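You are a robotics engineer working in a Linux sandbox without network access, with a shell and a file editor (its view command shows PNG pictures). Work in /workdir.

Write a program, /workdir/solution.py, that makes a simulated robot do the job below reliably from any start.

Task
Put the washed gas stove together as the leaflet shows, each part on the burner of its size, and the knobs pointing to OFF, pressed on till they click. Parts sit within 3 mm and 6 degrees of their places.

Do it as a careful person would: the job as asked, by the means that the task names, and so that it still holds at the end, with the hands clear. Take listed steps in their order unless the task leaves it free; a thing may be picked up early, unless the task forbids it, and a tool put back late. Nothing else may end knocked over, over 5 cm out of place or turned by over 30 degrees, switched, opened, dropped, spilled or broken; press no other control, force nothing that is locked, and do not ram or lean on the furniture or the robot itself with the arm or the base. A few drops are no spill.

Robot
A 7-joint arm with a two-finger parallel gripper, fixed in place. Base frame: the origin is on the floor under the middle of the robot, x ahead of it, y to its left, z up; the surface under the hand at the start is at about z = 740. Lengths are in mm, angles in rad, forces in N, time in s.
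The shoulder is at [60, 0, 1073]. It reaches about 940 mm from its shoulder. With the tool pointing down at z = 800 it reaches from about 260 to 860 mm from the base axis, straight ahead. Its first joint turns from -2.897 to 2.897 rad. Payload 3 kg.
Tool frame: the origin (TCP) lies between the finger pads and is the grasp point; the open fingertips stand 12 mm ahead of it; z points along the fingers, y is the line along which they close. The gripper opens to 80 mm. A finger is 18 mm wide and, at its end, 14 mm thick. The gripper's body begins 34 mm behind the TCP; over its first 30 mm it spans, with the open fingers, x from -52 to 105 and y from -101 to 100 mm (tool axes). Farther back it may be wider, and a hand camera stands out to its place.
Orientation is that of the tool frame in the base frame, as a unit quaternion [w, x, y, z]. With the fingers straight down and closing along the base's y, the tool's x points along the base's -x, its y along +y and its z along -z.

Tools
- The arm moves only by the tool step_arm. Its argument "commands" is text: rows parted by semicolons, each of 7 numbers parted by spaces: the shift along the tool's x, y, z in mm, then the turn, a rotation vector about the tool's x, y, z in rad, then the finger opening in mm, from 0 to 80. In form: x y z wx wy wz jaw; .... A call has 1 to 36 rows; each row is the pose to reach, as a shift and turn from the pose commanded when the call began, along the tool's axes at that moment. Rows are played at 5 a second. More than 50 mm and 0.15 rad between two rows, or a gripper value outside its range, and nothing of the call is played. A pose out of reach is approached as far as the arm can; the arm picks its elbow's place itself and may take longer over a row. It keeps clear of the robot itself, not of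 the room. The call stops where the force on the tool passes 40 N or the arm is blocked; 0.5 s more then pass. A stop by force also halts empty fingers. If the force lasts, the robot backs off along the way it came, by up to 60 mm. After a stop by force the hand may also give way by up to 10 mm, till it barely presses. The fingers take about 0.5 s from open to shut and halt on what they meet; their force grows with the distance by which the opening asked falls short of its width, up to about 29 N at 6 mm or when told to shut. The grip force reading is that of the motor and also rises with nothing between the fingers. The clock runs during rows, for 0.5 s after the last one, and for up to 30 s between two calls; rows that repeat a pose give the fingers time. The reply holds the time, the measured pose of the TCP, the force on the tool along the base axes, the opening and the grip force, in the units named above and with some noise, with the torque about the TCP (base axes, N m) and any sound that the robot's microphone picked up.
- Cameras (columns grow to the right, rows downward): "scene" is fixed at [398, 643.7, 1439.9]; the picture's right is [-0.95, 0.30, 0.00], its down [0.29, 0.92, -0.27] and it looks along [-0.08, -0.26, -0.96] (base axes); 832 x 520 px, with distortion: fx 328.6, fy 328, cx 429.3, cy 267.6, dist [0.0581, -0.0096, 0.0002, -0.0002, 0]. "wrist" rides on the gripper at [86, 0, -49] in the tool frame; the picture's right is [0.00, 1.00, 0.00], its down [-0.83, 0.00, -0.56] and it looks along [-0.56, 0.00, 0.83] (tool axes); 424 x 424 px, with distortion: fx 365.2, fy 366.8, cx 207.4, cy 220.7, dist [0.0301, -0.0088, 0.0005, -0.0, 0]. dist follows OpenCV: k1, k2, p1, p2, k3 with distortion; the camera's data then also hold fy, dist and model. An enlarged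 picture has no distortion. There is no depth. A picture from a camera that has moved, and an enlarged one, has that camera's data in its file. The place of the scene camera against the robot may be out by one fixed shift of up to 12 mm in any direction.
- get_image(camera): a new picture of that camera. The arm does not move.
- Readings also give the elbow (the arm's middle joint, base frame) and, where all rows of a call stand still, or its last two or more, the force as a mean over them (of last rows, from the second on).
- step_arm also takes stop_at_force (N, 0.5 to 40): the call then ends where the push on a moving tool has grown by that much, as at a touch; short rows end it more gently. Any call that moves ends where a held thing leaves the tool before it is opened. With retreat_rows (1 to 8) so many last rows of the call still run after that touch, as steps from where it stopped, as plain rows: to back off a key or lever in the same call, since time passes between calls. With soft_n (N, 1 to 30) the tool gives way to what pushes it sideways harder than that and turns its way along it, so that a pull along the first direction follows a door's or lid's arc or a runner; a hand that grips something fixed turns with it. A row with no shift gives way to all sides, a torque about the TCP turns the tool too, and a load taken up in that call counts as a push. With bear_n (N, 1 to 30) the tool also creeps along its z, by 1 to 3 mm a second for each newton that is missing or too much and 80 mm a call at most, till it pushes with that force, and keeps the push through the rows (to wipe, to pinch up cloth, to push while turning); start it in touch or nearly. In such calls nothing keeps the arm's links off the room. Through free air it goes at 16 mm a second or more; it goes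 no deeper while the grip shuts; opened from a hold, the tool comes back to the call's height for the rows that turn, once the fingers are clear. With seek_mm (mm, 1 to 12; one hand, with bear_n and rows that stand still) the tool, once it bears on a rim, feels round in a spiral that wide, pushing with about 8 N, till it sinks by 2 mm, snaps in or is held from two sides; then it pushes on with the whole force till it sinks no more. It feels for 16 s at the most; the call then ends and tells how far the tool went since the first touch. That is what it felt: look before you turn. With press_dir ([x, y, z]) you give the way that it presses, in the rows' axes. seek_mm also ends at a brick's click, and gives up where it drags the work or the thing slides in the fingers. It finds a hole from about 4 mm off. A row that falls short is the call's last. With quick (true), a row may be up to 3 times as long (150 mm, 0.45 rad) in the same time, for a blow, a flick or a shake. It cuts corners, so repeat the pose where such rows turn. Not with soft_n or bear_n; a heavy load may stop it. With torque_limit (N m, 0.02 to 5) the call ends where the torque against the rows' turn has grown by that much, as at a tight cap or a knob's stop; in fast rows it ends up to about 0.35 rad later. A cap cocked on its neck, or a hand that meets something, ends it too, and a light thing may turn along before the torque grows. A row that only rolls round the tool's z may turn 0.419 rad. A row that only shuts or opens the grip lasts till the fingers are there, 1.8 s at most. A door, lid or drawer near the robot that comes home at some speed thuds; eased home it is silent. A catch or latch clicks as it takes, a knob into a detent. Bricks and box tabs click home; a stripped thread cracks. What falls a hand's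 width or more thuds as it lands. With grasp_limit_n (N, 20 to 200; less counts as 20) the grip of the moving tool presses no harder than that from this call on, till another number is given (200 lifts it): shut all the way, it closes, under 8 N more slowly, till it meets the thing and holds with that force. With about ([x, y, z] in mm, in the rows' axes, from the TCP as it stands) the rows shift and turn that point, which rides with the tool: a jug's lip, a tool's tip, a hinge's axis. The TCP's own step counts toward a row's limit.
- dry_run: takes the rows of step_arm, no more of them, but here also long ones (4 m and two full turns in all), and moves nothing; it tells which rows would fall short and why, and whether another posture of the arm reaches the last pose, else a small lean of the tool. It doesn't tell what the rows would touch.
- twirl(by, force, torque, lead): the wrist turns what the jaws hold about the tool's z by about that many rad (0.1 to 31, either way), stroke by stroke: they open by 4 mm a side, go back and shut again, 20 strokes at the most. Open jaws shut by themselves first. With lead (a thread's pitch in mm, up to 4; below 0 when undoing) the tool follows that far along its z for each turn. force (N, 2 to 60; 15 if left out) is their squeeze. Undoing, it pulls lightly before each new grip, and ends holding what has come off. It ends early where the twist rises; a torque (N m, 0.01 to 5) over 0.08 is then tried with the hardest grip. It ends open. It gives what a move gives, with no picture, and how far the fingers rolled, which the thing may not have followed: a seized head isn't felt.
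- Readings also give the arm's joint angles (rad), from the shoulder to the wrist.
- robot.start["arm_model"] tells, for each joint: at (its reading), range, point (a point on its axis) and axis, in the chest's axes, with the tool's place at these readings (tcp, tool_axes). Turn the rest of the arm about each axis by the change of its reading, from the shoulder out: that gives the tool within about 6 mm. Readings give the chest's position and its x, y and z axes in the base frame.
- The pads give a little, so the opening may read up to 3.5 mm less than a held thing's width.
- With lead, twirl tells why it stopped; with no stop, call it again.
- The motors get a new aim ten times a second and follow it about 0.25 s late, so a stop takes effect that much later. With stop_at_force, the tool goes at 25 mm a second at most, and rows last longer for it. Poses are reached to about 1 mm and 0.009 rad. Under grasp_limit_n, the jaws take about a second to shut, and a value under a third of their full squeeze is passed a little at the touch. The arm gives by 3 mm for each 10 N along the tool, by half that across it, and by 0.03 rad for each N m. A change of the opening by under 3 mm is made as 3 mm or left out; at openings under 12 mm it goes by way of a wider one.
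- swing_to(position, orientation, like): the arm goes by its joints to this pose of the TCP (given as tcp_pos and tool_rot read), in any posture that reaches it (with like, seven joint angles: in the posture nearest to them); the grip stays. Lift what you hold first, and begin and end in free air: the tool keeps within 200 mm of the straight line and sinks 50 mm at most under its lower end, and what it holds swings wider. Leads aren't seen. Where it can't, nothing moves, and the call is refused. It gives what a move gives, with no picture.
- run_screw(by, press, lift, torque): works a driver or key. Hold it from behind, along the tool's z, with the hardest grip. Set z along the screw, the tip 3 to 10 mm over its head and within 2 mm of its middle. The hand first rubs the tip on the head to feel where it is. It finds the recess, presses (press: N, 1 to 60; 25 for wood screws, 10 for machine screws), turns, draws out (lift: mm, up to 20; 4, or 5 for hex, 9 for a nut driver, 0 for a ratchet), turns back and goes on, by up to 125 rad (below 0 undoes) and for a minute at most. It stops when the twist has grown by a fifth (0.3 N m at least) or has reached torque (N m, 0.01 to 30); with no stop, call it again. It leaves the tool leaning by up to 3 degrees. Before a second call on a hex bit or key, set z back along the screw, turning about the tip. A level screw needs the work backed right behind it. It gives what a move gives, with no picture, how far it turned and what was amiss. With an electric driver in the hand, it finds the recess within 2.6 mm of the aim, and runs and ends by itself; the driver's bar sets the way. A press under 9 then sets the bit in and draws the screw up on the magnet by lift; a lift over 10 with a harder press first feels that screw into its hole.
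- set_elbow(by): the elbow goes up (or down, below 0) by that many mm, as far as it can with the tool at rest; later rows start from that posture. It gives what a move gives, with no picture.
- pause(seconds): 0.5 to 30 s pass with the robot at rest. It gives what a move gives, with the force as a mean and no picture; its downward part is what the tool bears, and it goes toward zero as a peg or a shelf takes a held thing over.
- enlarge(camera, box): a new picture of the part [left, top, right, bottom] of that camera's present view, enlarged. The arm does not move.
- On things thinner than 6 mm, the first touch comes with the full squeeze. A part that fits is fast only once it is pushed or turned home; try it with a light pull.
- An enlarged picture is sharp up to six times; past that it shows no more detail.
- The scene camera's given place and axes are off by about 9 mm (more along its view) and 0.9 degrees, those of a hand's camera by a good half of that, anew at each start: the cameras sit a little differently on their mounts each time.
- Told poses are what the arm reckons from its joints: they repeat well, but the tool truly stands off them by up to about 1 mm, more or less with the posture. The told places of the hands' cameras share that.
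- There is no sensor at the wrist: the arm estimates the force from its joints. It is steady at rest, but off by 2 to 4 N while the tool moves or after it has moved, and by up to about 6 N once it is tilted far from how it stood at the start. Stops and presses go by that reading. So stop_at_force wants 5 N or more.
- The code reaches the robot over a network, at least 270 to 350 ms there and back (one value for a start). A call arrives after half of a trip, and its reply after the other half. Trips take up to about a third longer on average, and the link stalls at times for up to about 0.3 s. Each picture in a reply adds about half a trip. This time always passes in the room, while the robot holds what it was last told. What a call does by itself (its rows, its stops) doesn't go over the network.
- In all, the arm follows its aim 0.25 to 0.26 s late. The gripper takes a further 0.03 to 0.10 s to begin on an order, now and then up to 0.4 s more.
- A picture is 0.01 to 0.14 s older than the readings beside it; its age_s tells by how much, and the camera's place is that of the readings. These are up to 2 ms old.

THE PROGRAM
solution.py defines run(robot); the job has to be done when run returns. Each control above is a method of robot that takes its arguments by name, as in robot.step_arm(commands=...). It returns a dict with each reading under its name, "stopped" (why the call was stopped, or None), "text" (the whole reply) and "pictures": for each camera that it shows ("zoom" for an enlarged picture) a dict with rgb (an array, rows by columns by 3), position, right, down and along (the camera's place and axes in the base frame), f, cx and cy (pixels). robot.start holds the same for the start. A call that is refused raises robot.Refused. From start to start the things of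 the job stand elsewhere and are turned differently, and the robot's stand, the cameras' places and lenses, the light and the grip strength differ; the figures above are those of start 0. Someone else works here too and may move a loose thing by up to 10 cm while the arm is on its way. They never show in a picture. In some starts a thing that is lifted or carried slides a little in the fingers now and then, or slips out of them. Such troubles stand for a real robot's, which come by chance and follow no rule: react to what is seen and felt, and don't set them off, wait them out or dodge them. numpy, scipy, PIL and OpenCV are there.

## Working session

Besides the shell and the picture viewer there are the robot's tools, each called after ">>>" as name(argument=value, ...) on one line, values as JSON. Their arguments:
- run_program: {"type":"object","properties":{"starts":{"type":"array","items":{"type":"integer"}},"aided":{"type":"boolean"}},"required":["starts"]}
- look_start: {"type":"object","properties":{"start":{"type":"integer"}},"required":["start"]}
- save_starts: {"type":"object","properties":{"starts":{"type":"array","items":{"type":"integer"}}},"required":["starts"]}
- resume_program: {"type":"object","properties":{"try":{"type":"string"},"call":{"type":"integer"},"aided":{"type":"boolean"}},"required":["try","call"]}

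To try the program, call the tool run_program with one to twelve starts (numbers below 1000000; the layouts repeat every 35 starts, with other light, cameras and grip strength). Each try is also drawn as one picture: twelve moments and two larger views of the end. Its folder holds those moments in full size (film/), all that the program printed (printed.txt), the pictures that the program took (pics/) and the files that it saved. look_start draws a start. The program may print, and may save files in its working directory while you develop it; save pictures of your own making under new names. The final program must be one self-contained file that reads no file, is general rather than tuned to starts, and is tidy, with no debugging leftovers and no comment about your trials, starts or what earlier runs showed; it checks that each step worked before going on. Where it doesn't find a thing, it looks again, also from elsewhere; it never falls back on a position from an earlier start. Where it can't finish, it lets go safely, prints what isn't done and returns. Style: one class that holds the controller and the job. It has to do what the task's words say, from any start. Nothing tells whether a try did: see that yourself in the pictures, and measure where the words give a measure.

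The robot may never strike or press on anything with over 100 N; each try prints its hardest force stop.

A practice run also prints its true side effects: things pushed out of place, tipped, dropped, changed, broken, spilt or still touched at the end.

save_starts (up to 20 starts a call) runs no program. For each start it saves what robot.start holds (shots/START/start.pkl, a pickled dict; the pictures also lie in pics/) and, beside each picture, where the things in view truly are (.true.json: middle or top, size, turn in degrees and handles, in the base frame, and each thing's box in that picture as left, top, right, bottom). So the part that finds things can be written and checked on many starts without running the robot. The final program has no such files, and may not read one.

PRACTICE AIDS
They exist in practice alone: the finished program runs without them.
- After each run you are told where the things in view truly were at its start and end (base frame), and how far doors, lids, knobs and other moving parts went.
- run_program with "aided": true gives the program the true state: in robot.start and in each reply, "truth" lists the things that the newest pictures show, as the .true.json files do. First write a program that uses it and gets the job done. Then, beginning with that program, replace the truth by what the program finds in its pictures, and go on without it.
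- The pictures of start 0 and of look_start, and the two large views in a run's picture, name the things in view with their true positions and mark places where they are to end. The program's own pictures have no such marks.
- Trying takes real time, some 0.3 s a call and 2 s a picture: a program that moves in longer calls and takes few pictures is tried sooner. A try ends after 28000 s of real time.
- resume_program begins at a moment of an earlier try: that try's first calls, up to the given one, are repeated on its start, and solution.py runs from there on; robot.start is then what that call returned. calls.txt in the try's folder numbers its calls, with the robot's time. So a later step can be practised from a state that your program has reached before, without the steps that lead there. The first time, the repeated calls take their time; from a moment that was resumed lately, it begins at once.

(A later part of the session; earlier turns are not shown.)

```bash
cd /workdir && sed -n 331,640p tmp/final.py
```

```text
            if costs[i] >= lowest:
                break
            cost = costs[i] + self.crowding(poses[i], opening, maps)
            if cost < lowest:
                best, lowest = i, cost
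        return best, lowest

    # ------------------------------------------------------------------ the camera

    @staticmethod
    def told_camera(picture):
        pose = shift(*picture["position"])
        axes = np.array([picture["right"], picture["down"], picture["along"]]).T
        pose[:3, :3] = Rotation.from_matrix(axes).as_matrix()
        return pose

    def camera(self, view):
        return view.told @ nudge(self.camera_error)

    @staticmethod
    def project(view, camera, points):
        """Array coordinates (column, row) of points in a picture."""
        local = (points - camera[:3, 3]) @ camera[:3, :3]
        x, y = np.moveaxis(local[..., :2] / np.maximum(local[..., 2:], 1.0), -1, 0)
        k1, k2, p1, p2 = view.dist[:4]
        r2 = np.minimum(x * x + y * y, 2.0)
        scale = 1 + k1 * r2 + k2 * r2 * r2
        bent = np.stack([x * scale + 2 * p1 * x * y + p2 * (r2 + 2 * x * x),
                         y * scale + 2 * p2 * x * y + p1 * (r2 + 2 * y * y)], -1)
        return bent * view.focal + view.centre

    def cast(self, view, pixels, z):
        """Where the rays of pixels meet the level z."""
        matrix = np.array([[view.focal[0], 0, view.centre[0]], [0, view.focal[1], view.centre[1]], [0, 0, 1]])
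        flat = cv2.undistortPoints(np.array(pixels, float).reshape(-1, 1, 2), matrix, view.dist)[:, 0]
        camera = self.camera(view)
        rays = np.c_[flat, np.ones(len(flat))] @ camera[:3, :3].T
        return camera[:3, 3] + rays * (z - camera[2, 3]) / np.minimum(rays[:, 2:], -0.05)

    def look(self):
        self.last_view = self.view_of(self.robot.get_image(camera="wrist")["pictures"]["wrist"])
        return self.last_view

    def view_of(self, picture):
        view = SimpleNamespace(
            rgb=picture["rgb"], told=self.told_camera(picture), dist=np.array(picture["dist"], float),
            focal=np.array([picture["f"], picture["fy"]]), centre=np.array([picture["cx"], picture["cy"]]) - 0.5,
            smooth=cv2.GaussianBlur(picture["rgb"].astype(np.float32) + 12, (0, 0), 0.7))
        hidden = np.zeros(view.rgb.shape[:2], np.uint8)
        for corners in self.finger_blocks(self.width):
            self.fill(hidden, self.project(view, self.mount @ nudge(self.camera_error), corners), 1)
        view.free = cv2.dilate(hidden, np.ones((13, 13), np.uint8)) == 0
        view.free[[0, 1, 2, -3, -2, -1]] = view.free[:, [0, 1, 2, -3, -2, -1]] = False
        return view

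    def look_at(self, target, distance, tilt=20, yaw=0):
        """Takes a picture of a point from as near as may be to the wanted distance, tilt from the
        vertical and yaw against the arm's own direction (degrees)."""
        azimuth = np.arctan2(target[1], target[0] - SHOULDER[0])
        options = list(product(range(-90, 181, 15), (5, 12, 20, 27, 34, 42, 50), (1.0, 0.87, 0.75, 1.2)))
        back = np.linalg.inv(self.mount)
        poses = [shift(*target) @ turn(z=azimuth + a * DEG) @ DOWN @ turn(y=-t * DEG)
                 @ turn(z=np.pi / 2) @ shift(z=-distance * d) @ back for a, t, d in options]
        costs = [((a - yaw) / 30) ** 2 + ((t - tilt) / 12) ** 2 + ((d - 1) / 0.13) ** 2 for a, t, d in options]
        best, _ = self.cheapest(poses, costs, 80, self.height_maps(self.held)[:1])
        if best is not None:
            self.travel(poses[best])
        return self.look()

    # ------------------------------------------------------------------ the stove

    @staticmethod
    def red_spots(view):
        """The middles of small red marks on an even ground."""
        colour = view.rgb.astype(np.float32) + 4
        ground = cv2.medianBlur(view.rgb, 31).astype(np.float32) + 4
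        gain = np.log(colour / ground)
        red, yellow = gain[..., 0] - gain[..., 1], gain[..., 1] - gain[..., 2]
        count, labels, boxes, _ = cv2.connectedComponentsWithStats((red > 0.2).astype(np.uint8))
        spots = []
        for label in range(1, count):
            x, y, w, h, area = boxes[label]
            window = np.s_[max(y - 4, 0):y + h + 4, max(x - 4, 0):x + w + 4]
            blob = labels[window] == label
            if (not 5 <= area <= 900 or not view.free[window].all() or red[window][blob].max() < 0.35
                    or yellow[window][blob].mean() > 0.7 * red[window][blob].mean()):
                continue
            inside = cv2.dilate(blob.astype(np.uint8), np.ones((5, 5), np.uint8)) > 0
            rows, columns = np.mgrid[window]
            basis, green = np.dstack([np.ones(blob.shape), columns - x, rows - y]), colour[window][..., 1]
            plane = basis @ np.linalg.lstsq(basis[~inside], green[~inside], rcond=None)[0]
            ink = np.clip(1 - green / plane, 0, None) * inside
            if np.std((green - plane)[~inside]) < 0.07 * plane.mean() and ink.sum() > 1:
                spots.append([np.sum(ink * columns) / ink.sum(), np.sum(ink * rows) / ink.sum()])
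        return np.array(spots).reshape(-1, 2)

    def spots_on_plate(self, view):
        pixels = self.red_spots(view)
        level = self.board_level() - BOARD_HEIGHT + STOVE_HEIGHT
        return pixels, self.cast(view, pixels, level) if len(pixels) else np.zeros((0, 3))

    @staticmethod
    def stove_among(spots):
        """The pose of a stove that faces the robot and has five of its marks on the spots."""
        best, highest = None, 0.0
        for a, b in product(spots, repeat=2):
            for i, j in ((0, 2), (2, 4), (0, 4)):
                if abs(np.linalg.norm(b - a) / (FLAME_MARKS[j, 0] - FLAME_MARKS[i, 0]) - 1) > 0.1:
                    continue
                pose = (shift(*(a + b) / 2) @ turn(z=np.arctan2(b[1] - a[1], b[0] - a[0]))
                        @ shift(*-(FLAME_MARKS[i] + FLAME_MARKS[j]) / 2))
                gaps = np.linalg.norm(apply(pose, FLAME_MARKS)[:, None] - spots, axis=2).min(1)
                score = np.sum(np.clip(1 - (gaps / 25) ** 2, 0, None))
                if np.sum(gaps < 14) >= 5 and pose[:2, 1] @ pose[:2, 3] > 0 and score > highest:
                    best, highest = pose, score
        return best

    def find_stove(self):
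        spots = np.zeros((0, 3))
        for radius, azimuth in product((400, 520), (15, 42, -12, -39, 69, -66, 96)):
            target = SHOULDER + [radius * np.cos(azimuth * DEG), radius * np.sin(azimuth * DEG), 0]
            target[2] = COUNTER_Z + STOVE_HEIGHT
            spots = np.vstack([spots, self.spots_on_plate(self.look_at(target, 330, 20))[1]])
            found = self.stove_among(spots)
            if found is not None:
                self.stove = found
                if self.leaflet is None:
                    self.leaflet = found @ shift(0, 125, -STOVE_HEIGHT)
                return
        raise Unfinished("the stove was not found")

    def match_marks(self, view, reach):
        """Pairs the marks with spots in a picture, allowing for a common shift up to the reach."""
        pixels, spots = self.spots_on_plate(view)
        offsets = spots[None] - apply(self.stove, FLAME_MARKS)[:, None]
        best = []
        for offset in sorted(offsets.reshape(-1, 3), key=np.linalg.norm):
            if np.linalg.norm(offset) < reach:
                gaps = np.linalg.norm(offsets - offset, axis=2)
                allowed = 4 + 0.06 * np.linalg.norm(spots - spots[gaps.min(0).argmin()], axis=1)
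                pairs = [(mark, pixels[spot]) for mark, spot in np.argwhere(gaps < allowed)]
                if len(pairs) > max(len(best), 1):
                    best = pairs
        return SimpleNamespace(view=view, marks=[mark for mark, _ in best],
                               pixels=np.array([pixel for _, pixel in best])) if best else None

    def mark_offset(self, view):
        """How far the marks in a close view stand from where the arm's reckoning has them."""
        offsets = (self.spots_on_plate(view)[1][:, None] - apply(self.stove, FLAME_MARKS)).reshape(-1, 3)
        offsets = offsets[np.linalg.norm(offsets, axis=1) < 3]
        return offsets.mean(0) * [1, 1, 0] if len(offsets) else np.zeros(3)

    def adjust(self, sightings):
        """Fits the stove's pose, and the camera's place on the hand, to sightings of the marks."""
        def unpack(x):
            return self.stove @ nudge([*x[:3], 0, 0, x[3]]), x[4:]

        def misfit(x):
            stove, error = unpack(x)
            marks = apply(stove, FLAME_MARKS)
            gaps = [self.project(s.view, s.view.told @ nudge(error), marks[s.marks]) - s.pixels for s in sightings]
            return np.r_[np.vstack(gaps).ravel(), error * 0.3 / np.repeat([8, 0.01], 3)]

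        start = np.r_[np.zeros(4), self.camera_error]
        for loss, scale in (("soft_l1", 2.0), ("cauchy", 0.6)):
            fit = least_squares(misfit, start, loss=loss, f_scale=scale, x_scale="jac")
            start = fit.x
        self.stove, self.camera_error = unpack(start)
        return np.median(np.abs(fit.fun))

    def calibrate(self):
        """Views the marks from many sides, till they agree on one stove and one camera."""
        sightings = []
        stations = ((-25, 320, 15, 0), (-110, 230, 34, -75), (60, 230, 20, -40), (60, 200, 40, 20),
                    (-110, 200, 12, 30), (-25, 280, 34, 90), (-25, 150, 34, 90), (60, 260, 30, 170),
                    (-110, 260, 42, 120), (-195, 130, 34, 0), (145, 130, 34, 0),
                    (-25, 280, 25, 50), (-110, 250, 25, -30), (60, 250, 25, 120), (-25, 200, 25, -60))
        for number, (x, distance, tilt, yaw) in enumerate(stations):
            view = self.look_at(apply(self.stove, [x, -140, 0]), distance, tilt, yaw)
            sighting = self.match_marks(view, 45)
            if sighting:
                sightings.append(sighting)
                spread = self.adjust(sightings)
                if number >= 10 and len(sightings) >= 9 and spread < 0.5:
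                    return
        raise Unfinished("the camera could not be calibrated on the stove's marks")

    # ------------------------------------------------------------------ shapes of the parts

    def shape(self, part):
        """A part as convex pieces, and as points on its edges. Each point comes with the edge's
        direction, the normals of its two faces, the way out and how the edge shows."""
        if (part.kind, part.size) in self.shapes:
            return self.shapes[part.kind, part.size]
        pieces, edges = [], []
        up = np.array([0.0, 0.0, 1.0])

        def edge(points, direction, face1, face2, out, style):
            edges.append([np.broadcast_to(a, points.shape) for a in (points, direction, face1, face2, out, style)])

        def rim(radius, z, side, lid, style=OUTLINE, flare=0.0):
            angles = np.linspace(0, 2 * np.pi, int(40 + radius), endpoint=False)
            wall = side * (circle(1, 0, angles) - flare * up)
            edge(circle(radius, z, angles), circle(1, 0, angles + np.pi / 2), wall, lid * up, wall + lid * up, style)

        def ring(inner, outer, low, high, styles=(OUTLINE,) * 4):
            for angles in np.arange(0, 360, 20)[:, None] + [0, 10, 20] if inner else [np.arange(0, 360, 10)]:
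                pieces.append(np.vstack([circle(r, z, angles * DEG) for r in (inner, outer) for z in (low, high)]))
            for style, (radius, side), (z, lid) in zip(styles, [(outer, 1)] * 2 + [(inner, -1)] * 2,
                                                       [(high, 1), (low, -1)] * 2):
                if radius and style:
                    rim(radius, z, side, lid, style)

        def bar(*spans, yaw=0.0, style=OUTLINE):
            pose, spans = turn(z=yaw), np.array(spans, float)
            pieces.append(apply(pose, block(*spans)))
            for (i, j, k), a, b in product(((0, 1, 2), (1, 2, 0), (2, 0, 1)), (0, 1), (0, 1)):
                count = int((spans[i, 1] - spans[i, 0]) / (1 if style == PAINT else 3.5))
                if count < 2:
                    continue
                points = np.zeros((count, 3))
                points[:, i] = np.linspace(*spans[i], count + 2)[1:-1]
                points[:, j], points[:, k] = spans[j, a], spans[k, b]
                faces = pose[:3, j] * (2 * a - 1), pose[:3, k] * (2 * b - 1)
                if style != PAINT:
                    edge(apply(pose, points), pose[:3, i], *faces, sum(faces), style)
                elif sum(faces)[2] > 0:
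                    edge(apply(pose, points), pose[:3, i], up, up, sum(faces) - up, style)

        radius = self.radius(part)
        if part.kind == "drip dish":
            ring(SOCKET_RADIUS[part.size] + 1, 60, 0, 2.5, (None, None, CREASE, None))
            ring(59, radius, 2.5, 12, (CREASE, None, None, None))
            rim(60, 12, -1, 1, CREASE, 0.16)
            rim(58.5, 2.5, -1, 1, GROOVE, 0.16)
            rim(61.5, 0, 1, -1, CREASE, 0.16)
        elif part.kind == "burner crown":
            ring(radius - 13, radius, 8, 20, (OUTLINE, OUTLINE, CREASE, None))
            ring(radius - 13, radius - 10, 0, 8, (None, OUTLINE, None, OUTLINE))
        elif part.kind == "burner cap":
            ring(0, radius, 6, 11.5)
            ring(0, radius - 15, 0, 6, (None, OUTLINE))
            ring(0, radius / 2, 11.5, 14.5, ())
        elif part.kind == "pan support":
            ring(65, radius, 0, 8)
            for yaw in np.arange(45, 360, 90) * DEG:
                bar((65, radius), (-3, 3), (8, 44), yaw=yaw)
                bar((30, radius), (-3, 3), (44, 54), yaw=yaw)
        else:
            ring(0, radius, 0, 15)
            bar((-5.5, 5.5), (-17, 17), (15, 27))
            bar((-1.3, 1.3), (3, 16.6), (27, 27), style=PAINT)
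        points, directions, faces1, faces2, outs, styles = (np.vstack(column) for column in zip(*edges))
        self.shapes[part.kind, part.size] = SimpleNamespace(
            pieces=pieces, corners=np.vstack(pieces), cuts=np.cumsum([len(piece) for piece in pieces])[:-1],
            points=points, directions=directions, faces=(faces1, faces2), outs=outs, styles=styles[:, 0])
        return self.shapes[part.kind, part.size]

    @staticmethod
    def radius(part):
        if part.kind in ("burner crown", "burner cap"):
            return SOCKET_RADIUS[part.size] + (4 if part.kind == "burner crown" else 5)
        return {"drip dish": 63.5, "pan support": 73.0, "knob": 18.0}[part.kind]

    # ------------------------------------------------------------------ fitting shapes to pictures

    def mask(self, view, part, pose, above=-np.inf):
        """The pixels that a part covers with those of its pieces that reach above a level."""
        shape, covered = self.shape(part), np.zeros(view.free.shape, np.uint8)
        corners = apply(pose, shape.corners)
        pixels = self.project(view, self.camera(view), corners)
        for piece, heights in zip(np.split(pixels, shape.cuts), np.split(corners[:, 2], shape.cuts)):
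            if heights.max() > above:
                self.fill(covered, piece, 1)
        return covered > 0

    def clear_of_others(self, view, part, pose):
        """The pixels in which neither the fingers nor a higher part stand before this one."""
        covered = np.zeros(view.free.shape, bool)
        top = apply(pose, self.shape(part).corners)[:, 2].max()
        for other in self.parts:
            if other is not part and other.pose is not None and np.linalg.norm((other.pose - pose)[:3, 3]) < 200:
                covered |= self.mask(view, other, other.pose, top + 4)
        return view.free & (cv2.dilate(covered.astype(np.uint8), np.ones((5, 5), np.uint8)) == 0)

    def edge_profiles(self, view, free, part, pose, reach):
        """For each edge point in sight, the edges found across it within the reach (mm)."""
        shape, camera = self.shape(part), np.linalg.inv(pose) @ self.camera(view)
        sight = camera[:3, 3] - shape.points
        shown = sum(np.sum(face * sight, 1) > 0 for face in shape.faces)
        pixels, ahead, out = (self.project(view, camera, shape.points + 0.2 * step)
                              for step in (0, shape.directions, shape.outs))
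        normals = unit(ahead - pixels) @ [[0, 1], [-1, 0]]
        normals *= np.sign(np.sum(normals * (out - pixels), 1, keepdims=True))

        def test(flags, offset):
            column, row = np.rint(pixels + offset * normals).astype(int).clip(0, len(flags) - 1).T
            return flags[row, column]

        outline = (shown == 1) & ~test(self.mask(view, part, pose), 2.5) & (shape.styles <= CREASE)
        paint = (shape.styles == PAINT) & (shown == 2)
        crease = ((shape.styles == CREASE) & (shown > 0)) | ((shape.styles == GROOVE) & (shown == 2))
        use = (outline | paint | crease) & test(free, 2) & test(free, -2)
        if use.sum() < 12:
            return None
        points, pixels, normals = shape.points[use], pixels[use], normals[use]
        scale = view.focal[0] / np.linalg.norm(camera[:3, 3])
        half = int(2 * (reach * scale + 2.5))
        offsets = np.arange(-half - 2, half + 3) / 2
        where = (pixels[:, None] + offsets[:, None] * normals[:, None]).astype(np.float32)
```

```bash
cd /workdir && sed -n 641,940p tmp/final.py
```

```text
        colours = cv2.remap(view.smooth, where, None, cv2.INTER_LINEAR, borderMode=cv2.BORDER_REPLICATE)
        steepness = np.linalg.norm(colours[:, 4:] - colours[:, :-4], axis=2)
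        change = np.log(colours[:, 5:-1] / colours[:, 1:-5])
        light, warmth = change.mean(2), change[..., 0] - change[..., 2]
        contrast = (np.abs(light) + np.abs(warmth)) / 0.04
        if part.kind != "drip dish":
            # The ground round brass is mostly colder, that round a black part mostly lighter.
            usual = -warmth / 0.07 if part.kind == "burner crown" else light / 0.13
            contrast[outline[use]] = np.maximum(usual, contrast / 5)[outline[use]]
            contrast[paint[use]] = -light[paint[use]] / 0.13
        before, middle, after = steepness[:, :-2], steepness[:, 1:-1], steepness[:, 2:]
        peaks = (middle > before) & (middle >= after) & (contrast > 0.4)
        offsets = offsets[3:-3] + peaks * 0.25 * (after - before) / np.maximum(2 * middle - before - after, 1e-6)
        contrast = contrast * peaks
        strength = contrast ** 2 / (1 + contrast ** 2) * np.sqrt(contrast / contrast.max(1, initial=1)[:, None])
        local = (points - camera[:3, 3]) @ camera[:3, :3]
        pull = normals * view.focal / local[:, 2:]
        pull = np.c_[pull, -np.sum(pull * local[:, :2], 1) / local[:, 2]] @ camera[:3, :3].T
        telling = np.hypot(*points[:, :2].T) < 40 if part.kind == "drip dish" else paint[use]
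        return SimpleNamespace(offsets=offsets, strength=strength, scale=scale, telling=telling,
                               found=np.minimum(contrast, 1), slopes=np.c_[pull, np.cross(points, pull)],
                               share=use.sum() / np.sum(outline | paint | crease))

    def fit(self, part, guess, views, frees, spread, close=False):
        """Draws a guessed pose to the edges in the free pixels of the views. Returns the pose and
        the share of the part's visible edges that were found. The spread is how far each coordinate
        may be off. From close by, a small piece of the part will do."""
        reach, least_share = (3.5, 0.1) if close else (5.0, 0.25)
        pose, stiffness = guess, 25 / np.array(spread, float) ** 2
        for widths in ((reach, 0.7 * reach, 0.5 * reach), (0.4 * reach, 0.3 * reach, 0.2 * reach), (0.6, 0.4, 0.3)):
            seen = [self.edge_profiles(view, free, part, pose, 1.5 * widths[0]) for view, free in zip(views, frees)]
            seen = [s for s in seen if s]
            if max((s.share for s in seen), default=0) < least_share:
                return guess, 0.0
            drift, change = difference(guess, pose), np.zeros(6)
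            for width in widths:
                normal, right = np.diag(stiffness), -stiffness * drift
                for s in seen:
                    gaps = (s.offsets - (s.slopes @ change)[:, None]) / max(width * s.scale, 0.8)
                    merit = s.strength / (1 + gaps ** 2) ** 1.5
                    chosen = np.arange(len(merit)), merit.argmax(1)
                    weighted = s.slopes.T * merit[chosen] / max(1.0, s.scale / 2) ** 2
                    normal, right = normal + weighted @ s.slopes, right + weighted @ s.offsets[chosen]
                change = np.linalg.solve(normal, right)
            pose = pose @ nudge(change)
        hits = [np.max(s.found * np.exp(-((s.offsets - (s.slopes @ change)[:, None]) / (1.2 + 0.4 * s.scale)) ** 2), 1)
                for s in seen]
        # The hole of a dish tells its size and the line on a knob its direction, so these count more.
        hits, telling = np.concatenate(hits), np.concatenate([s.telling for s in seen])
        found = hits.mean()
        if 5 < telling.sum() < len(telling):
            found = 0.65 * hits[~telling].mean() + 0.35 * hits[telling].mean()
        return pose, found - 0.01 * np.sum((difference(guess, pose) / spread) ** 2)
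    # ------------------------------------------------------------------ finding the parts

    def plan_view(self, view, z, cell):
        """A picture redrawn from above for things at the level z: the points, the logarithms of
        their colours, and which of them are in sight."""
        middle = self.cast(view, [view.centre], z)[0]
        reach = min(1.05 * np.linalg.norm(middle - self.camera(view)[:3, 3]), 400)
        steps = np.arange(-reach, reach, cell)
        points = middle + np.dstack([*np.meshgrid(steps, steps), np.zeros((len(steps),) * 2)])
        pixels = self.project(view, self.camera(view), points).astype(np.float32)
        colours = cv2.remap(view.smooth, pixels, None, cv2.INTER_LINEAR, borderMode=cv2.BORDER_REPLICATE)
        return points, np.log(colours), cv2.remap(view.free.astype(np.uint8), pixels, None, cv2.INTER_NEAREST) > 0

    def ground_level(self, point):
        """The level on which things lie at a point; None off the area of the work."""
        x, y, _ = apply(np.linalg.inv(self.stove), point)
        across, behind, _ = apply(np.linalg.inv(self.leaflet), point)
        if abs(x) > 720 or not -300 < y < 330 or (abs(across) < 220 and behind > 0):
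            return None
        return self.stove[2, 3] if abs(x) < 260 and -170 < y < 100 else self.board_level()

    def find_leaflet(self, views):
        """Finds the foot of the leaflet, where the paper meets the warmer wood of the counter."""
        def step(feet, xs):
            points = np.array([[apply(foot, block(xs, [y], [0])) for y in (-4, 4)] for foot in feet])
            steps = []
            for view in views:
                pixels = np.rint(self.project(view, self.camera(view), points)).astype(int)
                column, row = np.moveaxis(pixels.clip(0, len(view.free) - 1), -1, 0)
                warmth = np.log(view.smooth[..., 0] / view.smooth[..., 2])[row, column]
                steps.append(np.ma.array(warmth[:, 0] - warmth[:, 1], mask=~view.free[row, column].all(1)))
            return np.ma.array(steps).mean(0)

        feet = [self.stove @ shift(0, y, -STOVE_HEIGHT) @ turn(z=angle * DEG)
                for y in range(130, 330, 3) for angle in range(-24, 25)]
        contrasts = step(feet, np.arange(-140, 141, 10)).filled(0).mean(1)
        if contrasts.max() > 0.12:
            foot, xs = feet[contrasts.argmax()], np.arange(-400, 401, 4)
            paper = (step([foot], xs)[0] - contrasts.max() / 2).filled(0)
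            self.leaflet = foot @ shift(x=xs[np.convolve(paper, np.ones(105), "same").argmax()])
            self.leaflet_half_width = 216

    def round_things(self, view, kind, ground):
        """Places on a level where a view shows the round outline of a kind of part."""
        cell = 1.5
        height = {"drip dish": 12, "pan support": 6, "knob": 10}.get(kind, MIDDLE[kind])
        points, logs, seen = self.plan_view(view, ground + height, cell)
        image = logs[..., 2] - logs[..., 0] if kind == "burner crown" else logs.mean(2)
        dy, dx = np.gradient(cv2.GaussianBlur(image, (0, 0), 0.7))
        slope = seen * (dx + 1j * dy)
        slope = slope / (np.abs(slope) + {"drip dish": 0.015, "burner crown": 0.04}.get(kind, 0.08))
        order = 2 if kind == "drip dish" else 1
        slope = slope ** order
        places = []
        for size in BURNERS if kind in ("burner crown", "burner cap") else [None]:
            radius = self.radius(SimpleNamespace(kind=kind, size=size)) - 2.5 * (kind == "drip dish")
            steps = np.arange(-int(radius / cell) - 5, int(radius / cell) + 6) * cell
            spoke = steps + 1j * steps[:, None]
            kernel = np.exp(-((np.abs(spoke) - radius) / 2.8) ** 2)
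            if kind == "pan support":
                kernel -= np.exp(-((np.abs(spoke) - 65) / 2.8) ** 2)
            kernel = kernel / np.abs(kernel).sum() * np.exp(1j * order * np.angle(spoke))
            score = sum(cv2.filter2D(take(slope).astype(np.float32), -1, take(kernel).astype(np.float32),
                                     borderType=cv2.BORDER_CONSTANT) for take in (np.real, np.imag))
            peaks = (score == maximum_filter(score, 15)) & (score > (0.24 if kind == "drip dish" else 0.3)) & seen
            places += [SimpleNamespace(kind=kind, size=size, pose=shift(*point[:2], ground), score=value)
                       for value, point in zip(score[peaks], points[peaks]) if self.ground_level(point) == ground]
        return places

    def looks_right(self, part, pose, views):
        """Whether the colour inside the fitted outline is that of the part."""
        votes = []
        for view in views:
            inside = self.mask(view, part, pose).astype(np.uint8)
            around = (cv2.dilate(inside, np.ones((13, 13), np.uint8)) > inside) & view.free
            inside = (cv2.erode(inside, np.ones((3, 3), np.uint8)) > 0) & view.free
            if inside.sum() > 100 and around.any():
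                change = np.log(np.median(view.smooth[inside], 0) / np.percentile(view.smooth[around], 75, axis=0))
                light, warmth = change.mean(), change[0] - change[2]
                votes.append({"drip dish": warmth < 0.2, "burner crown": warmth > 0.15}.get(
                    part.kind, light < -0.35 and warmth < 0.15))
        return bool(votes) and np.mean(votes) >= 0.5

    def views_on(self, point, views):
        pixels = [self.project(view, self.camera(view), point) for view in views]
        return [view for view, pixel in zip(views, pixels) if np.abs(pixel - view.centre).max() < 230]

    def locate(self, part, guess, views, fresh=False):
        """The best fit near a guess. A part that does not fit well is also tried shifted, turned
        and tipped; for a fresh one, the guess gives no more than the place."""
        views = self.views_on(guess[:3, 3], views)
        if not views:
            return guess, 0.0
        frees = [self.clear_of_others(view, part, guess) for view in views]
        middle = shift(z=MIDDLE[part.kind])

        def best_of(starts, spread):
            return max((self.fit(part, start, views, frees, spread) for start in starts), key=lambda f: f[1])

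        def better(old, new, by=0.0):
            return new if new[1] > old[1] + by else old

        def level(pose):
            yaw = np.arctan2(pose[1, 0] - pose[0, 1], pose[0, 0] + pose[1, 1])
            return shift(*(pose @ middle)[:2, 3], guess[2, 3]) @ turn(z=yaw)

        steady, loose = (15, 15, 4, 0.04, 0.04, 0.3), (15, 15, 8, 0.4, 0.4, 0.4)
        yaws = {"knob": range(0, 360, 30), "pan support": range(0, 90, 10)}.get(part.kind, [0])
        best = (guess, 0.0) if fresh else best_of([guess], steady)
        if best[1] < 0.75:
            best = better(best, best_of([level(guess) @ turn(z=yaw * DEG) for yaw in yaws], steady))
        if 0.3 < best[1] < (0.8 if fresh else 0.92):
            steps = [(0, 0, -BOARD_HEIGHT), *(step for radius in ((3.5,) if fresh else (3.5, 7.0))
                                              for step in circle(radius, 0, np.arange(6) * np.pi / 3))]
            best = better(best, best_of([shift(*step) @ level(best[0]) for step in steps], steady))
        if 0.3 < best[1] < 0.78:
            tip = 0.15 if self.radius(part) > 50 else 0.45
            tipped = best_of([best[0] @ middle @ turn(*axis) @ turn(z=yaw * DEG) @ np.linalg.inv(middle)
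                              for axis in circle(tip, 0, np.arange(6) * np.pi / 3)
                              for yaw in (range(0, 360, 45) if part.kind == "knob" else [0])], loose)
            tipped = better(tipped, best_of([tipped[0]], loose))
            if tipped[0][2, 2] < np.cos(tip / 3):
                best = better(best, tipped, 0.06)
        return best

    def overlap(self, part, other):
        return np.linalg.norm((part.pose - other.pose)[:3, 3]) < 0.6 * (self.radius(part) + self.radius(other))

    def is_socket(self, probe):
        """The dark mouth of a bare burner may pass for a cap or a knob that stands in it."""
        x, y, z = apply(np.linalg.inv(self.stove), probe.pose[:3, 3])
        return (probe.kind in ("burner cap", "knob") and z < 18
                and min(np.hypot(x - middle, y) for middle in BURNERS.values()) < 22)

    def identify(self, views, kinds=KINDS):
        """Finds the loose parts of some kinds that the views show, and notes their poses."""
        seated = [part for part in self.parts if part.burner]
        places = [place for kind, view, ground in product(kinds, views, (self.board_level(), self.stove[2, 3]))
                  for place in self.round_things(view, kind, ground)]
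        places += [SimpleNamespace(kind=part.kind, size=part.size, pose=self.seat(part, part.size), score=1.0)
                   for below, part in zip(self.parts[:6], self.parts[3:9]) if below.burner and part.kind in kinds]
        found, tried = [], []
        for place in sorted(places, key=lambda place: (place.kind != "pan support", -place.score)):
            if (any(self.overlap(place, probe) for probe in found if probe.quality > 0.75)
                    or any(self.overlap(place, part) for part in seated if part.kind == place.kind)
                    or any((old.kind, old.size) == (place.kind, place.size)
                           and np.abs(old.pose - place.pose).max() < 8 for old in tried)):
                continue
            tried.append(place)
            for size in BURNERS if place.kind == "drip dish" else [place.size]:
                probe = SimpleNamespace(kind=place.kind, size=size)
                if self.looks_right(probe, place.pose, views):
                    probe.pose, probe.quality = self.locate(probe, place.pose, views, fresh=True)
                    if (probe.quality > GOOD_FIT and self.looks_right(probe, probe.pose, views)
                            and not self.is_socket(probe)):
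                        found.append(probe)
        taken = []
        for probe in sorted(found, key=lambda probe: -probe.quality):
            alike = [part for part in self.parts if (part.kind, part.size) == (probe.kind, probe.size)
                     and not any(part is other for other in (self.held, *seated, *taken))]
            if alike and not any(self.overlap(probe, part) for part in taken):
                part = min(alike, key=lambda part: 30 if part.pose is None else np.abs(part.pose - probe.pose).max())
                part.pose = probe.pose
                taken.append(part)

    def survey(self):
        """Looks over both boards and the counter behind the stove."""
        views = [self.look_at(apply(self.stove, [x, y, BOARD_HEIGHT - STOVE_HEIGHT]), 380, 20, yaw)
                 for x, y, yaw in ((400, -130, 30), (500, -40, 0), (470, 130, 20), (290, 130, -20), (0, 170, 0),
                                   (-300, 120, 20), (-470, 100, -20), (-480, -60, 0), (-370, -130, -30))]
        self.find_leaflet(views[3:6])
        self.identify(views)

    def look_for(self, part, near):
        """Searches for a part, first round a point and then all over the work's area."""
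        part.pose = None
        local = apply(np.linalg.inv(self.stove), near)
        spots = sorted(product((-520, -350, -170, 0, 170, 350, 520), (-120, 110)),
                       key=lambda spot: np.linalg.norm(spot - local[:2]))
        stations = [(*local[:2], 330, 22, 0), (*local[:2], 300, 30, 80), (*local[:2], 230, 30, -50)]
        stations += [(*spot, distance, tilt, yaw) for distance, tilt, yaw in ((340, 20, 0), (280, 34, 70))
                     for spot in spots]
        for x, y, distance, tilt, yaw in stations:
            target = apply(self.stove, [x, y, 0])
            target[2] = self.ground_level(target) or self.board_level()
            self.identify([self.look_at(target, distance, tilt, yaw)], [part.kind])
            if part.pose is not None:
                return
        raise Unfinished(f"the {self.name(part)} was not found")

    # ------------------------------------------------------------------ choosing grips

    def grips(self, part, for_pressing, finely):
        """Ways to hold a part: the tool's pose in the part's frame, the opening, the width that
        the fingers should then read, and a cost."""
        across, around = 2 * self.radius(part), range(0, 360, 5 if finely else 15)
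        pitches = range(-66, 67, 3) if finely else (0, -10, 10, -20, 20, -28, 28, -36, 36, -44, 44)
        # Each hold: yaws, the pinched point, the roll, the level of the fingertips, the width, a cost.
        if part.kind == "drip dish":
            holds = [(around, (0, -61 * side, 8.5), -9 * side, 4.6, 0, 0) for side in (-1, 1)]
        elif part.kind == "burner crown":
            holds = [(around, (0, 0, 14), 0, 4, across, 0), (around, (0, 0, 14), 0, 10, across, 2)]
        elif part.kind == "burner cap":
            holds = [(around, (0, 0, 9), 0, 4, across, 0), (around, (0, 0, 9), 0, 7, across, 3)]
        elif part.kind == "pan support":
            holds = [(range(45, 360, 90), (43 * side, 0, 49), 0, 40, 6, 0.3 * (side > 0)) for side in (-1, 1)]
        else:
            holds = [((90, 270), (0, 0, 21), 0, 15.6, 11, 0)]
            if for_pressing:
                pitches = 0, -6, 6
            else:
                holds += [(around, (0, 0, 9), 0, 3, across, 1), (around, (0, 0, 12), 0, 9.5, across, 3)]
        grips = []
        for (yaws, pinch, roll, tips, width, cost), pitch in product(holds, pitches):
            sin, cos = np.sin(pitch * DEG), np.cos(pitch * DEG)
            x = 10 * np.clip(sin, -0.5, 0.5)
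            z = 12 - (pinch[2] - tips - abs(10 - abs(x)) * abs(sin)) / cos
            hold = shift(*pinch) @ DOWN @ turn(x=roll * DEG) @ turn(y=-pitch * DEG) @ shift(-x, 0, -z)
            grips += [SimpleNamespace(pose=turn(z=yaw * DEG) @ hold, opening=min(width + 14, 80), width=width,
                                      cost=cost + (pitch / 20) ** 2) for yaw in yaws]
        return grips

    def plan(self, part, goals, for_pressing=False):
        """The best grip with which the part can be taken and also be put at one of the goals."""
        if not goals:
            return None
        maps = self.height_maps(part)
        plan = self.best_grip(part, self.grips(part, for_pressing, False), goals, maps)
        if plan.cost > 12 and not for_pressing:
            finer = self.best_grip(part, self.grips(part, for_pressing, True), goals, maps)
            plan = min(plan, finer, key=lambda option: option.cost)
        return plan if np.isfinite(plan.cost) else None

    def best_grip(self, part, grips, goals, maps):
        """Weighs grips by reach and room at both ends. Those that were tried in vain count as worse."""
        picks = np.array([part.pose @ grip.pose for grip in grips])
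        costs = (np.array([grip.cost for grip in grips]) + self.strain(picks)
                 + 0.5 * self.strain(picks @ shift(z=-STAND_OFF))
                 + (picks[:, 2, 1] / 0.25) ** 2 + (1 - picks[:, 2, 2] ** 2) * 3)
        for old in part.tried:
            costs += 1.5 * ((np.linalg.norm((picks - old)[:, :3, 3], axis=1) < 12)
                            & (np.abs(picks[:, :3, 1] @ old[:3, 1]) > 0.95))
        best = SimpleNamespace(cost=np.inf)
        for i in np.argsort(costs):
            if costs[i] >= best.cost - 0.5:
                break
            cost = costs[i] + max(self.crowding(pose, grips[i].opening, maps)
```

```bash
cd /workdir && sed -n 941,1290p tmp/final.py
```

```text
                                  for pose in (picks[i], picks[i] @ shift(z=-STAND_OFF)))
            if cost < best.cost:
                goal, further = self.choose_goal(picks[i], grips[i].pose, grips[i].opening, goals, maps)
                if cost + further < best.cost:
                    best = SimpleNamespace(grip=grips[i], goal=goal, cost=cost + further)
        return best

    def choose_goal(self, start, grip, opening, goals, maps):
        """Of the poses at which a part may end, the one best reached from a tool pose."""
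        def raised(pose):
            return shift(z=max(0.0, self.stove[2, 3] + 70 - pose[2, 3])) @ pose

        tools = np.array(goals) @ grip
        costs = 0.5 * self.strain(tools @ shift(z=-STAND_OFF))
        for i in np.flatnonzero(np.isfinite(costs)):
            way = np.array(self.line(raised(start), raised(tools[i]), 120.0, eased=False, swing=0.4))
            costs[i] += 6 * np.isinf(self.strain(way)).mean() + 0.06 * len(way)
        best, cost = self.cheapest(tools, costs, opening, maps)
        return None if best is None else goals[best], cost

    def seat(self, part, burner):
        return self.stove @ shift(BURNERS[burner], STEM_Y * (part.kind == "knob"), SEAT_LEVEL[part.kind])

    def seats(self, part, burner):
        step = {"pan support": 90, "knob": 360}.get(part.kind, 15)
        return [self.seat(part, burner) @ turn(z=yaw * DEG) for yaw in range(0, 360, step)]

    @staticmethod
    def misplacement(part, pose, goal):
        """How far a pose is from a goal: aside and above in mm, tipped and turned in degrees."""
        local = np.linalg.inv(goal) @ pose
        yaw = np.arctan2(local[1, 0] - local[0, 1], local[0, 0] + local[1, 1])
        turned = {"pan support": wrap(4 * yaw) / 4, "knob": yaw}.get(part.kind, 0.0)
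        return np.hypot(*local[:2, 3]), local[2, 3], np.arccos(min(local[2, 2], 1)) / DEG, abs(turned) / DEG

    # ------------------------------------------------------------------ taking and putting

    def approach(self, part, goals, for_pressing):
        """Brings the open hand before a part, till a close look confirms the planned grip."""
        for _ in range(6):
            plan = self.plan(part, goals, for_pressing)
            if plan is None:
                break
            self.jaw = plan.grip.opening
            if not self.travel(part.pose @ plan.grip.pose @ shift(z=-STAND_OFF)):
                part.tried.append(part.pose @ plan.grip.pose)
            view = self.look()
            pose, quality = self.locate(part, part.pose, [view])
            if quality < GOOD_FIT or not self.looks_right(part, pose, [view]):
                self.look_for(part, part.pose[:3, 3])
                continue
            part.pose = pose
            target = pose @ plan.grip.pose
            if (np.all(np.abs(difference(self.tool @ shift(z=STAND_OFF), target)) < np.repeat([8, 0.12], 3))
                    and np.isfinite(self.crowding(target, self.jaw, self.height_maps(part)))):
                return plan
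        return None

    def take(self, part, goals, for_pressing=False):
        """Grips a part and lifts it. If it is held, returns the goal that suits the grip."""
        plan = self.approach(part, goals, for_pressing)
        if plan is None:
            return None
        target = part.pose @ plan.grip.pose
        part.tried.append(target)
        if not (self.glide(target @ shift(z=-26), 12) and self.still_there(part) and self.creep(target)):
            self.glide(self.aim @ shift(z=-STAND_OFF), 12)
            return None
        self.grip(0, 5)
        self.hold = SimpleNamespace(grip=plan.grip, origin=part.pose)
        if not self.fingers_full():
            self.let_go()
            return None
        self.held, part.in_hand, part.burner = part, np.linalg.inv(self.tool) @ part.pose, None
        if abs(part.pose[2, 3] - self.board_level()) < 2.5 and part.pose[2, 2] > np.cos(3 * DEG):
            self.vacated.append(shift(*part.pose[:2, 3], self.board_level()))
        start = self.aim
        self.play(self.line(start, shift(z=12) @ start, 3) + self.line(shift(z=12) @ start, shift(z=37) @ start, 8))
        return plan.goal if self.check_load() else None

    def still_there(self, part):
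        """A last look before the fingers go round a part."""
        view = self.look()
        free = self.clear_of_others(view, part, part.pose)
        pose, quality = self.fit(part, part.pose, [view], [free], (4, 4, 3, 0.06, 0.06, 0.05), True)
        return quality > 0.52 and np.linalg.norm((pose - part.pose)[:3, 3]) < 4

    def creep(self, goal):
        """A slow move that gives up only at a touch that is felt again and again."""
        return any(self.glide(goal, 1.0, stop_at_force=force) for force in (8, 9))

    def fingers_full(self):
        return abs(self.width - self.hold.grip.width) < 4.5

    def let_go(self):
        self.held = None
        self.grip(self.hold.grip.opening, 3)
        start = self.aim
        self.play(self.line(start, start @ shift(z=-20), 4)
                  + self.line(start @ shift(z=-20), start @ shift(z=-STAND_OFF), 20))

    def fit_in_hand(self, part, view):
        """The held part's pose and how well it fits. It may have slid in the fingers, and a wide
        one, which is held off its middle, may have drooped."""
        spread = (3, 3, 3, 0.02, 0.02, 0.02) if part.kind == "knob" else (4, 4, 3, 0.06, 0.06, 0.05)
        droops = [(0, -0.085), (0, 0.085), (-0.1, 0), (0.1, 0), (0, -0.17), (0, 0.17)] * (self.radius(part) > 50)
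        stages = ([np.eye(4)], [shift(z=3.5), shift(z=6), *(turn(*axis) for axis in droops[:2])],
                  [shift(x) for x in (-12, -8, -4, 4, 8, 12)],
                  [shift(x, 0, z) @ turn(*axis) for x, z, axis in product((-6, 0, 6), (0, 4), [(0, 0), *droops])])
        pose, quality = self.tool @ part.in_hand, -1.0
        for slides, margin in zip(stages, (0.0, 0.03, 0.05, 0.05)):
            other = max((self.fit(part, self.tool @ slide @ part.in_hand, [view], [view.free], spread, True)
                         for slide in slides), key=lambda fit: fit[1])
            if other[1] > quality + margin:
                pose, quality = other
            if quality > 0.82:
                break
        return pose, quality

    def check_load(self):
        """Measures how the part sits in the fingers. If it is gone, it is searched for."""
        part = self.held
        if self.fingers_full():
            pose, quality = self.fit_in_hand(part, self.look())
            if quality > GOOD_FIT:
                part.in_hand = np.linalg.inv(self.tool) @ pose
            if quality > GOOD_FIT or self.hold.grip.width > 0:
                return True
        self.let_go()
        self.look_for(part, (self.tool @ shift(z=STAND_OFF) @ part.in_hand)[:3, 3])
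        return False

    def carry(self, goal):
        """Brings the held part to a pose; tells whether it is there and still held."""
        for _ in range(2):
            arrived = self.travel(goal @ np.linalg.inv(self.held.in_hand))
            if not self.check_load():
                break
            if arrived:
                return True
        return False

    def lower(self, goal, engagement):
        """Lowers the held part onto a goal till it is borne; returns how far above it stays."""
        part = self.held
        target = goal @ np.linalg.inv(part.in_hand)
        above, entry = shift(z=engagement + 6) @ target, shift(z=engagement + 3) @ target
        if self.play(self.line(self.aim, above, 4, False) + self.line(above, entry, 1.2, False) + [entry]):
            self.aim[:2, 3] += 0.7 * (self.tool - self.aim)[:2, 3]
            self.play([entry] + self.line(entry, shift(z=-3) @ target, 0.8, False), stop_at_force=6)
        part.pose = self.tool @ part.in_hand
        return self.tool[2, 3] - target[2, 3]

    def put(self, goal, engagement):
        """Carries the held part to a goal and sets it down, trying a little to each side if it
        catches on the way in. Tells whether it rests there, still in the fingers."""
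        part, hover = self.held, shift(z=engagement + 16) @ goal
        if not self.carry(hover):
            return False
        for offset in (np.zeros(3), *circle(1.4, 0, np.arange(0, 360, 90) * DEG),
                       *circle(2.8, 0, np.arange(30, 360, 60) * DEG)):
            if part.kind == "knob":
                offset = offset + self.mark_offset(self.last_view)
            if self.lower(shift(*offset) @ goal, engagement) < max(engagement / 2, 4) or not engagement:
                return True
            self.glide(hover @ np.linalg.inv(part.in_hand), 6)
            if not self.check_load():
                break
        return False

    def put_back(self):
        """Returns a part that is still held to where it was taken, or else sets it straight down."""
        part = self.held
        if part and not self.put(self.hold.origin, 0) and self.held:
            self.glide(shift(z=self.board_level() - (self.tool @ part.in_hand)[2, 3]) @ self.aim, 1.0, stop_at_force=6)
            part.pose = self.tool @ part.in_hand
        if self.held:
            self.let_go()

    def press(self):
        """Pushes the held knob down its stem, a little at a time, till it clicks."""
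        start = self.aim
        for _ in range(12):
            if self.heard_click() or not self.glide(shift(z=-1.5) @ self.aim, 0.55, pressing=True):
                break
        clicked = self.heard_click()
        self.glide(shift(z=self.tool[2, 3] - start[2, 3] + 0.5) @ start, 2, pressing=True)
        return clicked

    def heard_click(self):
        return any(sound in line for line in self.reply["text"].splitlines() if "heard" in line
                   for sound in ("snap", "click"))

    def is_seated(self, part, burner, view, allowed):
        """Measures a part on its seat, if need be from a second side. One that is farther aside than
        allowed, or not down and straight, counts as loose again, as does all that rests on it."""
        seat = min(self.seats(part, burner), key=lambda seat: np.abs(seat - part.pose).max())
        views = [view]
        for again in (False, True):
            if again:
                views.append(self.look_at(seat[:3, 3], 110 + 1.5 * self.radius(part), 34, 75))
            pose, quality = self.locate(part, seat, views)
            aside, above, tipped, turned = self.misplacement(part, pose, seat)
            if quality > 0.55 and aside < allowed and abs(above) < 2.6 and tipped < 4.5 and turned < 4.5:
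                part.pose, part.burner = seat, burner
                return True
        part.pose, part.burner = pose, None
        for other in self.parts:
            if other.burner == burner and KINDS.index(part.kind) < KINDS.index(other.kind) < KINDS.index("knob"):
                other.burner = None
        return False

    def loose_parts(self, but=None):
        return [part for part in self.parts if not part.burner and part is not but]

    def blockers(self, part, burner):
        """The other loose parts that lie over a seat, the highest first."""
        seat = self.seat(part, burner)
        return sorted((other for other in self.loose_parts(part) if other.pose is not None
                       and other.pose[2, 3] > self.stove[2, 3] - 20
                       and np.linalg.norm((other.pose - seat)[:2, 3]) < self.radius(part) + self.radius(other)),
                      key=lambda other: -apply(other.pose, self.shape(other).corners)[:, 2].max())

    def free_spots(self, part):
        """Poses at which a part can wait for its turn: for a knob on the front of the top plate,
        for the others where a part lay before."""
        heights = self.height_maps(part)[0]
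        spots = [self.stove @ shift(x, -120) for x in (-85, 85, 228)] if part.kind == "knob" else self.vacated
        footprint = np.vstack([circle(share * self.radius(part), 0, np.arange(25)) for share in (0.3, 0.7, 1.0)])
        return [spot @ turn(z=yaw * DEG) for spot in spots
                if self.height_at(heights, apply(spot, footprint)).max() < spot[2, 3] + 1
                for yaw in (range(-75, 136, 15) if part.kind == "knob" else range(0, 360, 30))]

    def set_aside(self, part):
        goal = self.take(part, self.free_spots(part))
        if goal is not None and self.put(goal, 0):
            self.let_go()
            return True
        self.put_back()
        return False

    def effort(self, part, goals, for_pressing=False):
        plan = self.plan(part, goals, for_pressing)
        return np.inf if plan is None else plan.cost

    def make_room(self, part, goals):
        """Sets aside a loose neighbour that leaves the hand no room at a part or at its goals."""
        others = [other for other in self.loose_parts(part) if other.pose is not None]
        for other in sorted(others, key=lambda other: min(np.linalg.norm((other.pose - pose)[:3, 3])
                                                          for pose in (part.pose, *goals[:1])))[:4]:
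            lying, other.pose = other.pose, None
            in_the_way = self.plan(part, goals) is not None
            other.pose = lying
            if in_the_way and self.set_aside(other):
                return

    def rescue_knobs(self):
        """Sets aside at once any knob that the assembled burners would put out of reach."""
        others, knobs = self.parts[:-3], self.parts[-3:]
        for knob in knobs:
            if knob.pose is None:
                continue
            lying = [part.pose for part in others]
            for part, burner in zip(others, cycle(BURNERS)):
                part.pose = self.seat(part, burner)
            later = min(self.effort(knob, self.seats(knob, "small"), True), self.effort(knob, self.free_spots(knob)))
            for part, pose in zip(others, lying):
                part.pose = pose
            if later > 6 and self.effort(knob, self.free_spots(knob)) < later - 2:
                self.set_aside(knob)

    def install(self, part, burner):
        """One try at taking a part and seating it; tells whether it worked."""
        knob, seats = part.kind == "knob", self.seats(part, burner)
        if part.pose is None:
            self.look_for(part, self.stove[:3, 3])
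        if not all(self.set_aside(other) for other in self.blockers(part, burner)):
            return False
        relayed = knob and self.effort(part, seats, True) > 7
        goals = self.free_spots(part) if relayed else seats
        if self.plan(part, goals) is None:
            self.make_room(part, goals)
        if relayed and not self.set_aside(part) and self.plan(part, seats, True) is None:
            return False
        goal = self.take(part, seats, knob)
        if goal is None or not self.put(goal, ENGAGEMENT[part.kind]):
            self.put_back()
            return False
        clicked = not knob or self.press()
        self.let_go()
        if self.is_seated(part, burner, self.look(), 2.0 if part.failures < 3 else 2.7) and not clicked:
            part.burner = None
        return part.burner is not None

    # ------------------------------------------------------------------ the job

    @staticmethod
    def name(part):
        return f"{part.size} {part.kind}" if part.size else part.kind

    def install_all(self):
        """Seats the loose parts kind by kind; one that gives trouble waits behind the others of its kind."""
        while loose := self.loose_parts():
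            part = min(loose, key=lambda part: (KINDS.index(part.kind), part.failures, part.pose is None))
            if part.failures >= 7:
                raise Unfinished(f"the {self.name(part)} could not be seated")
            taken = [other.burner for other in self.parts if other.kind == part.kind]
            burner = part.size or min((burner for burner in BURNERS if burner not in taken),
                                      key=lambda burner: len(self.blockers(part, burner)))
            if not self.install(part, burner):
                part.failures += 1
                self.identify([self.look_at(part.pose[:3, 3], 330, 22, 70 * (part.failures % 3) - 50)])

    def inspect(self):
        """Looks at each burner once more; tells whether all is still in place. The crowns are hidden
        by now, but the caps rest on them."""
        for burner in ("large", "medium", "small"):
            view = self.look_at(apply(self.stove, [BURNERS[burner], -50, 20]), 290, 20, 0)
            for part in self.parts:
                if part.burner == burner and part.kind != "burner crown":
                    self.is_seated(part, burner, view, 2.9)
        return not self.loose_parts()

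    def assemble(self):
        self.find_stove()
        self.calibrate()
        self.survey()
        self.rescue_knobs()
        for _ in range(3):
            self.install_all()
            if self.inspect():
                return

    def run(self):
        """Does the job, ends with the hand empty and clear, and prints what is left undone."""
        for step in (self.assemble, self.put_back):
            try:
                step()
            except (Unfinished, self.robot.Refused) as reason:
                print(f"Stopped: {reason}")
        self.glide(shift(z=max(0.0, COUNTER_Z + 240 - self.aim[2, 3])) @ self.aim)
        undone = [self.name(part) for part in self.loose_parts()]
        print(f"Not done: {', '.join(undone)}" if undone else "The stove is put together.")


def run(robot):
    StoveAssembler(robot).run()
```

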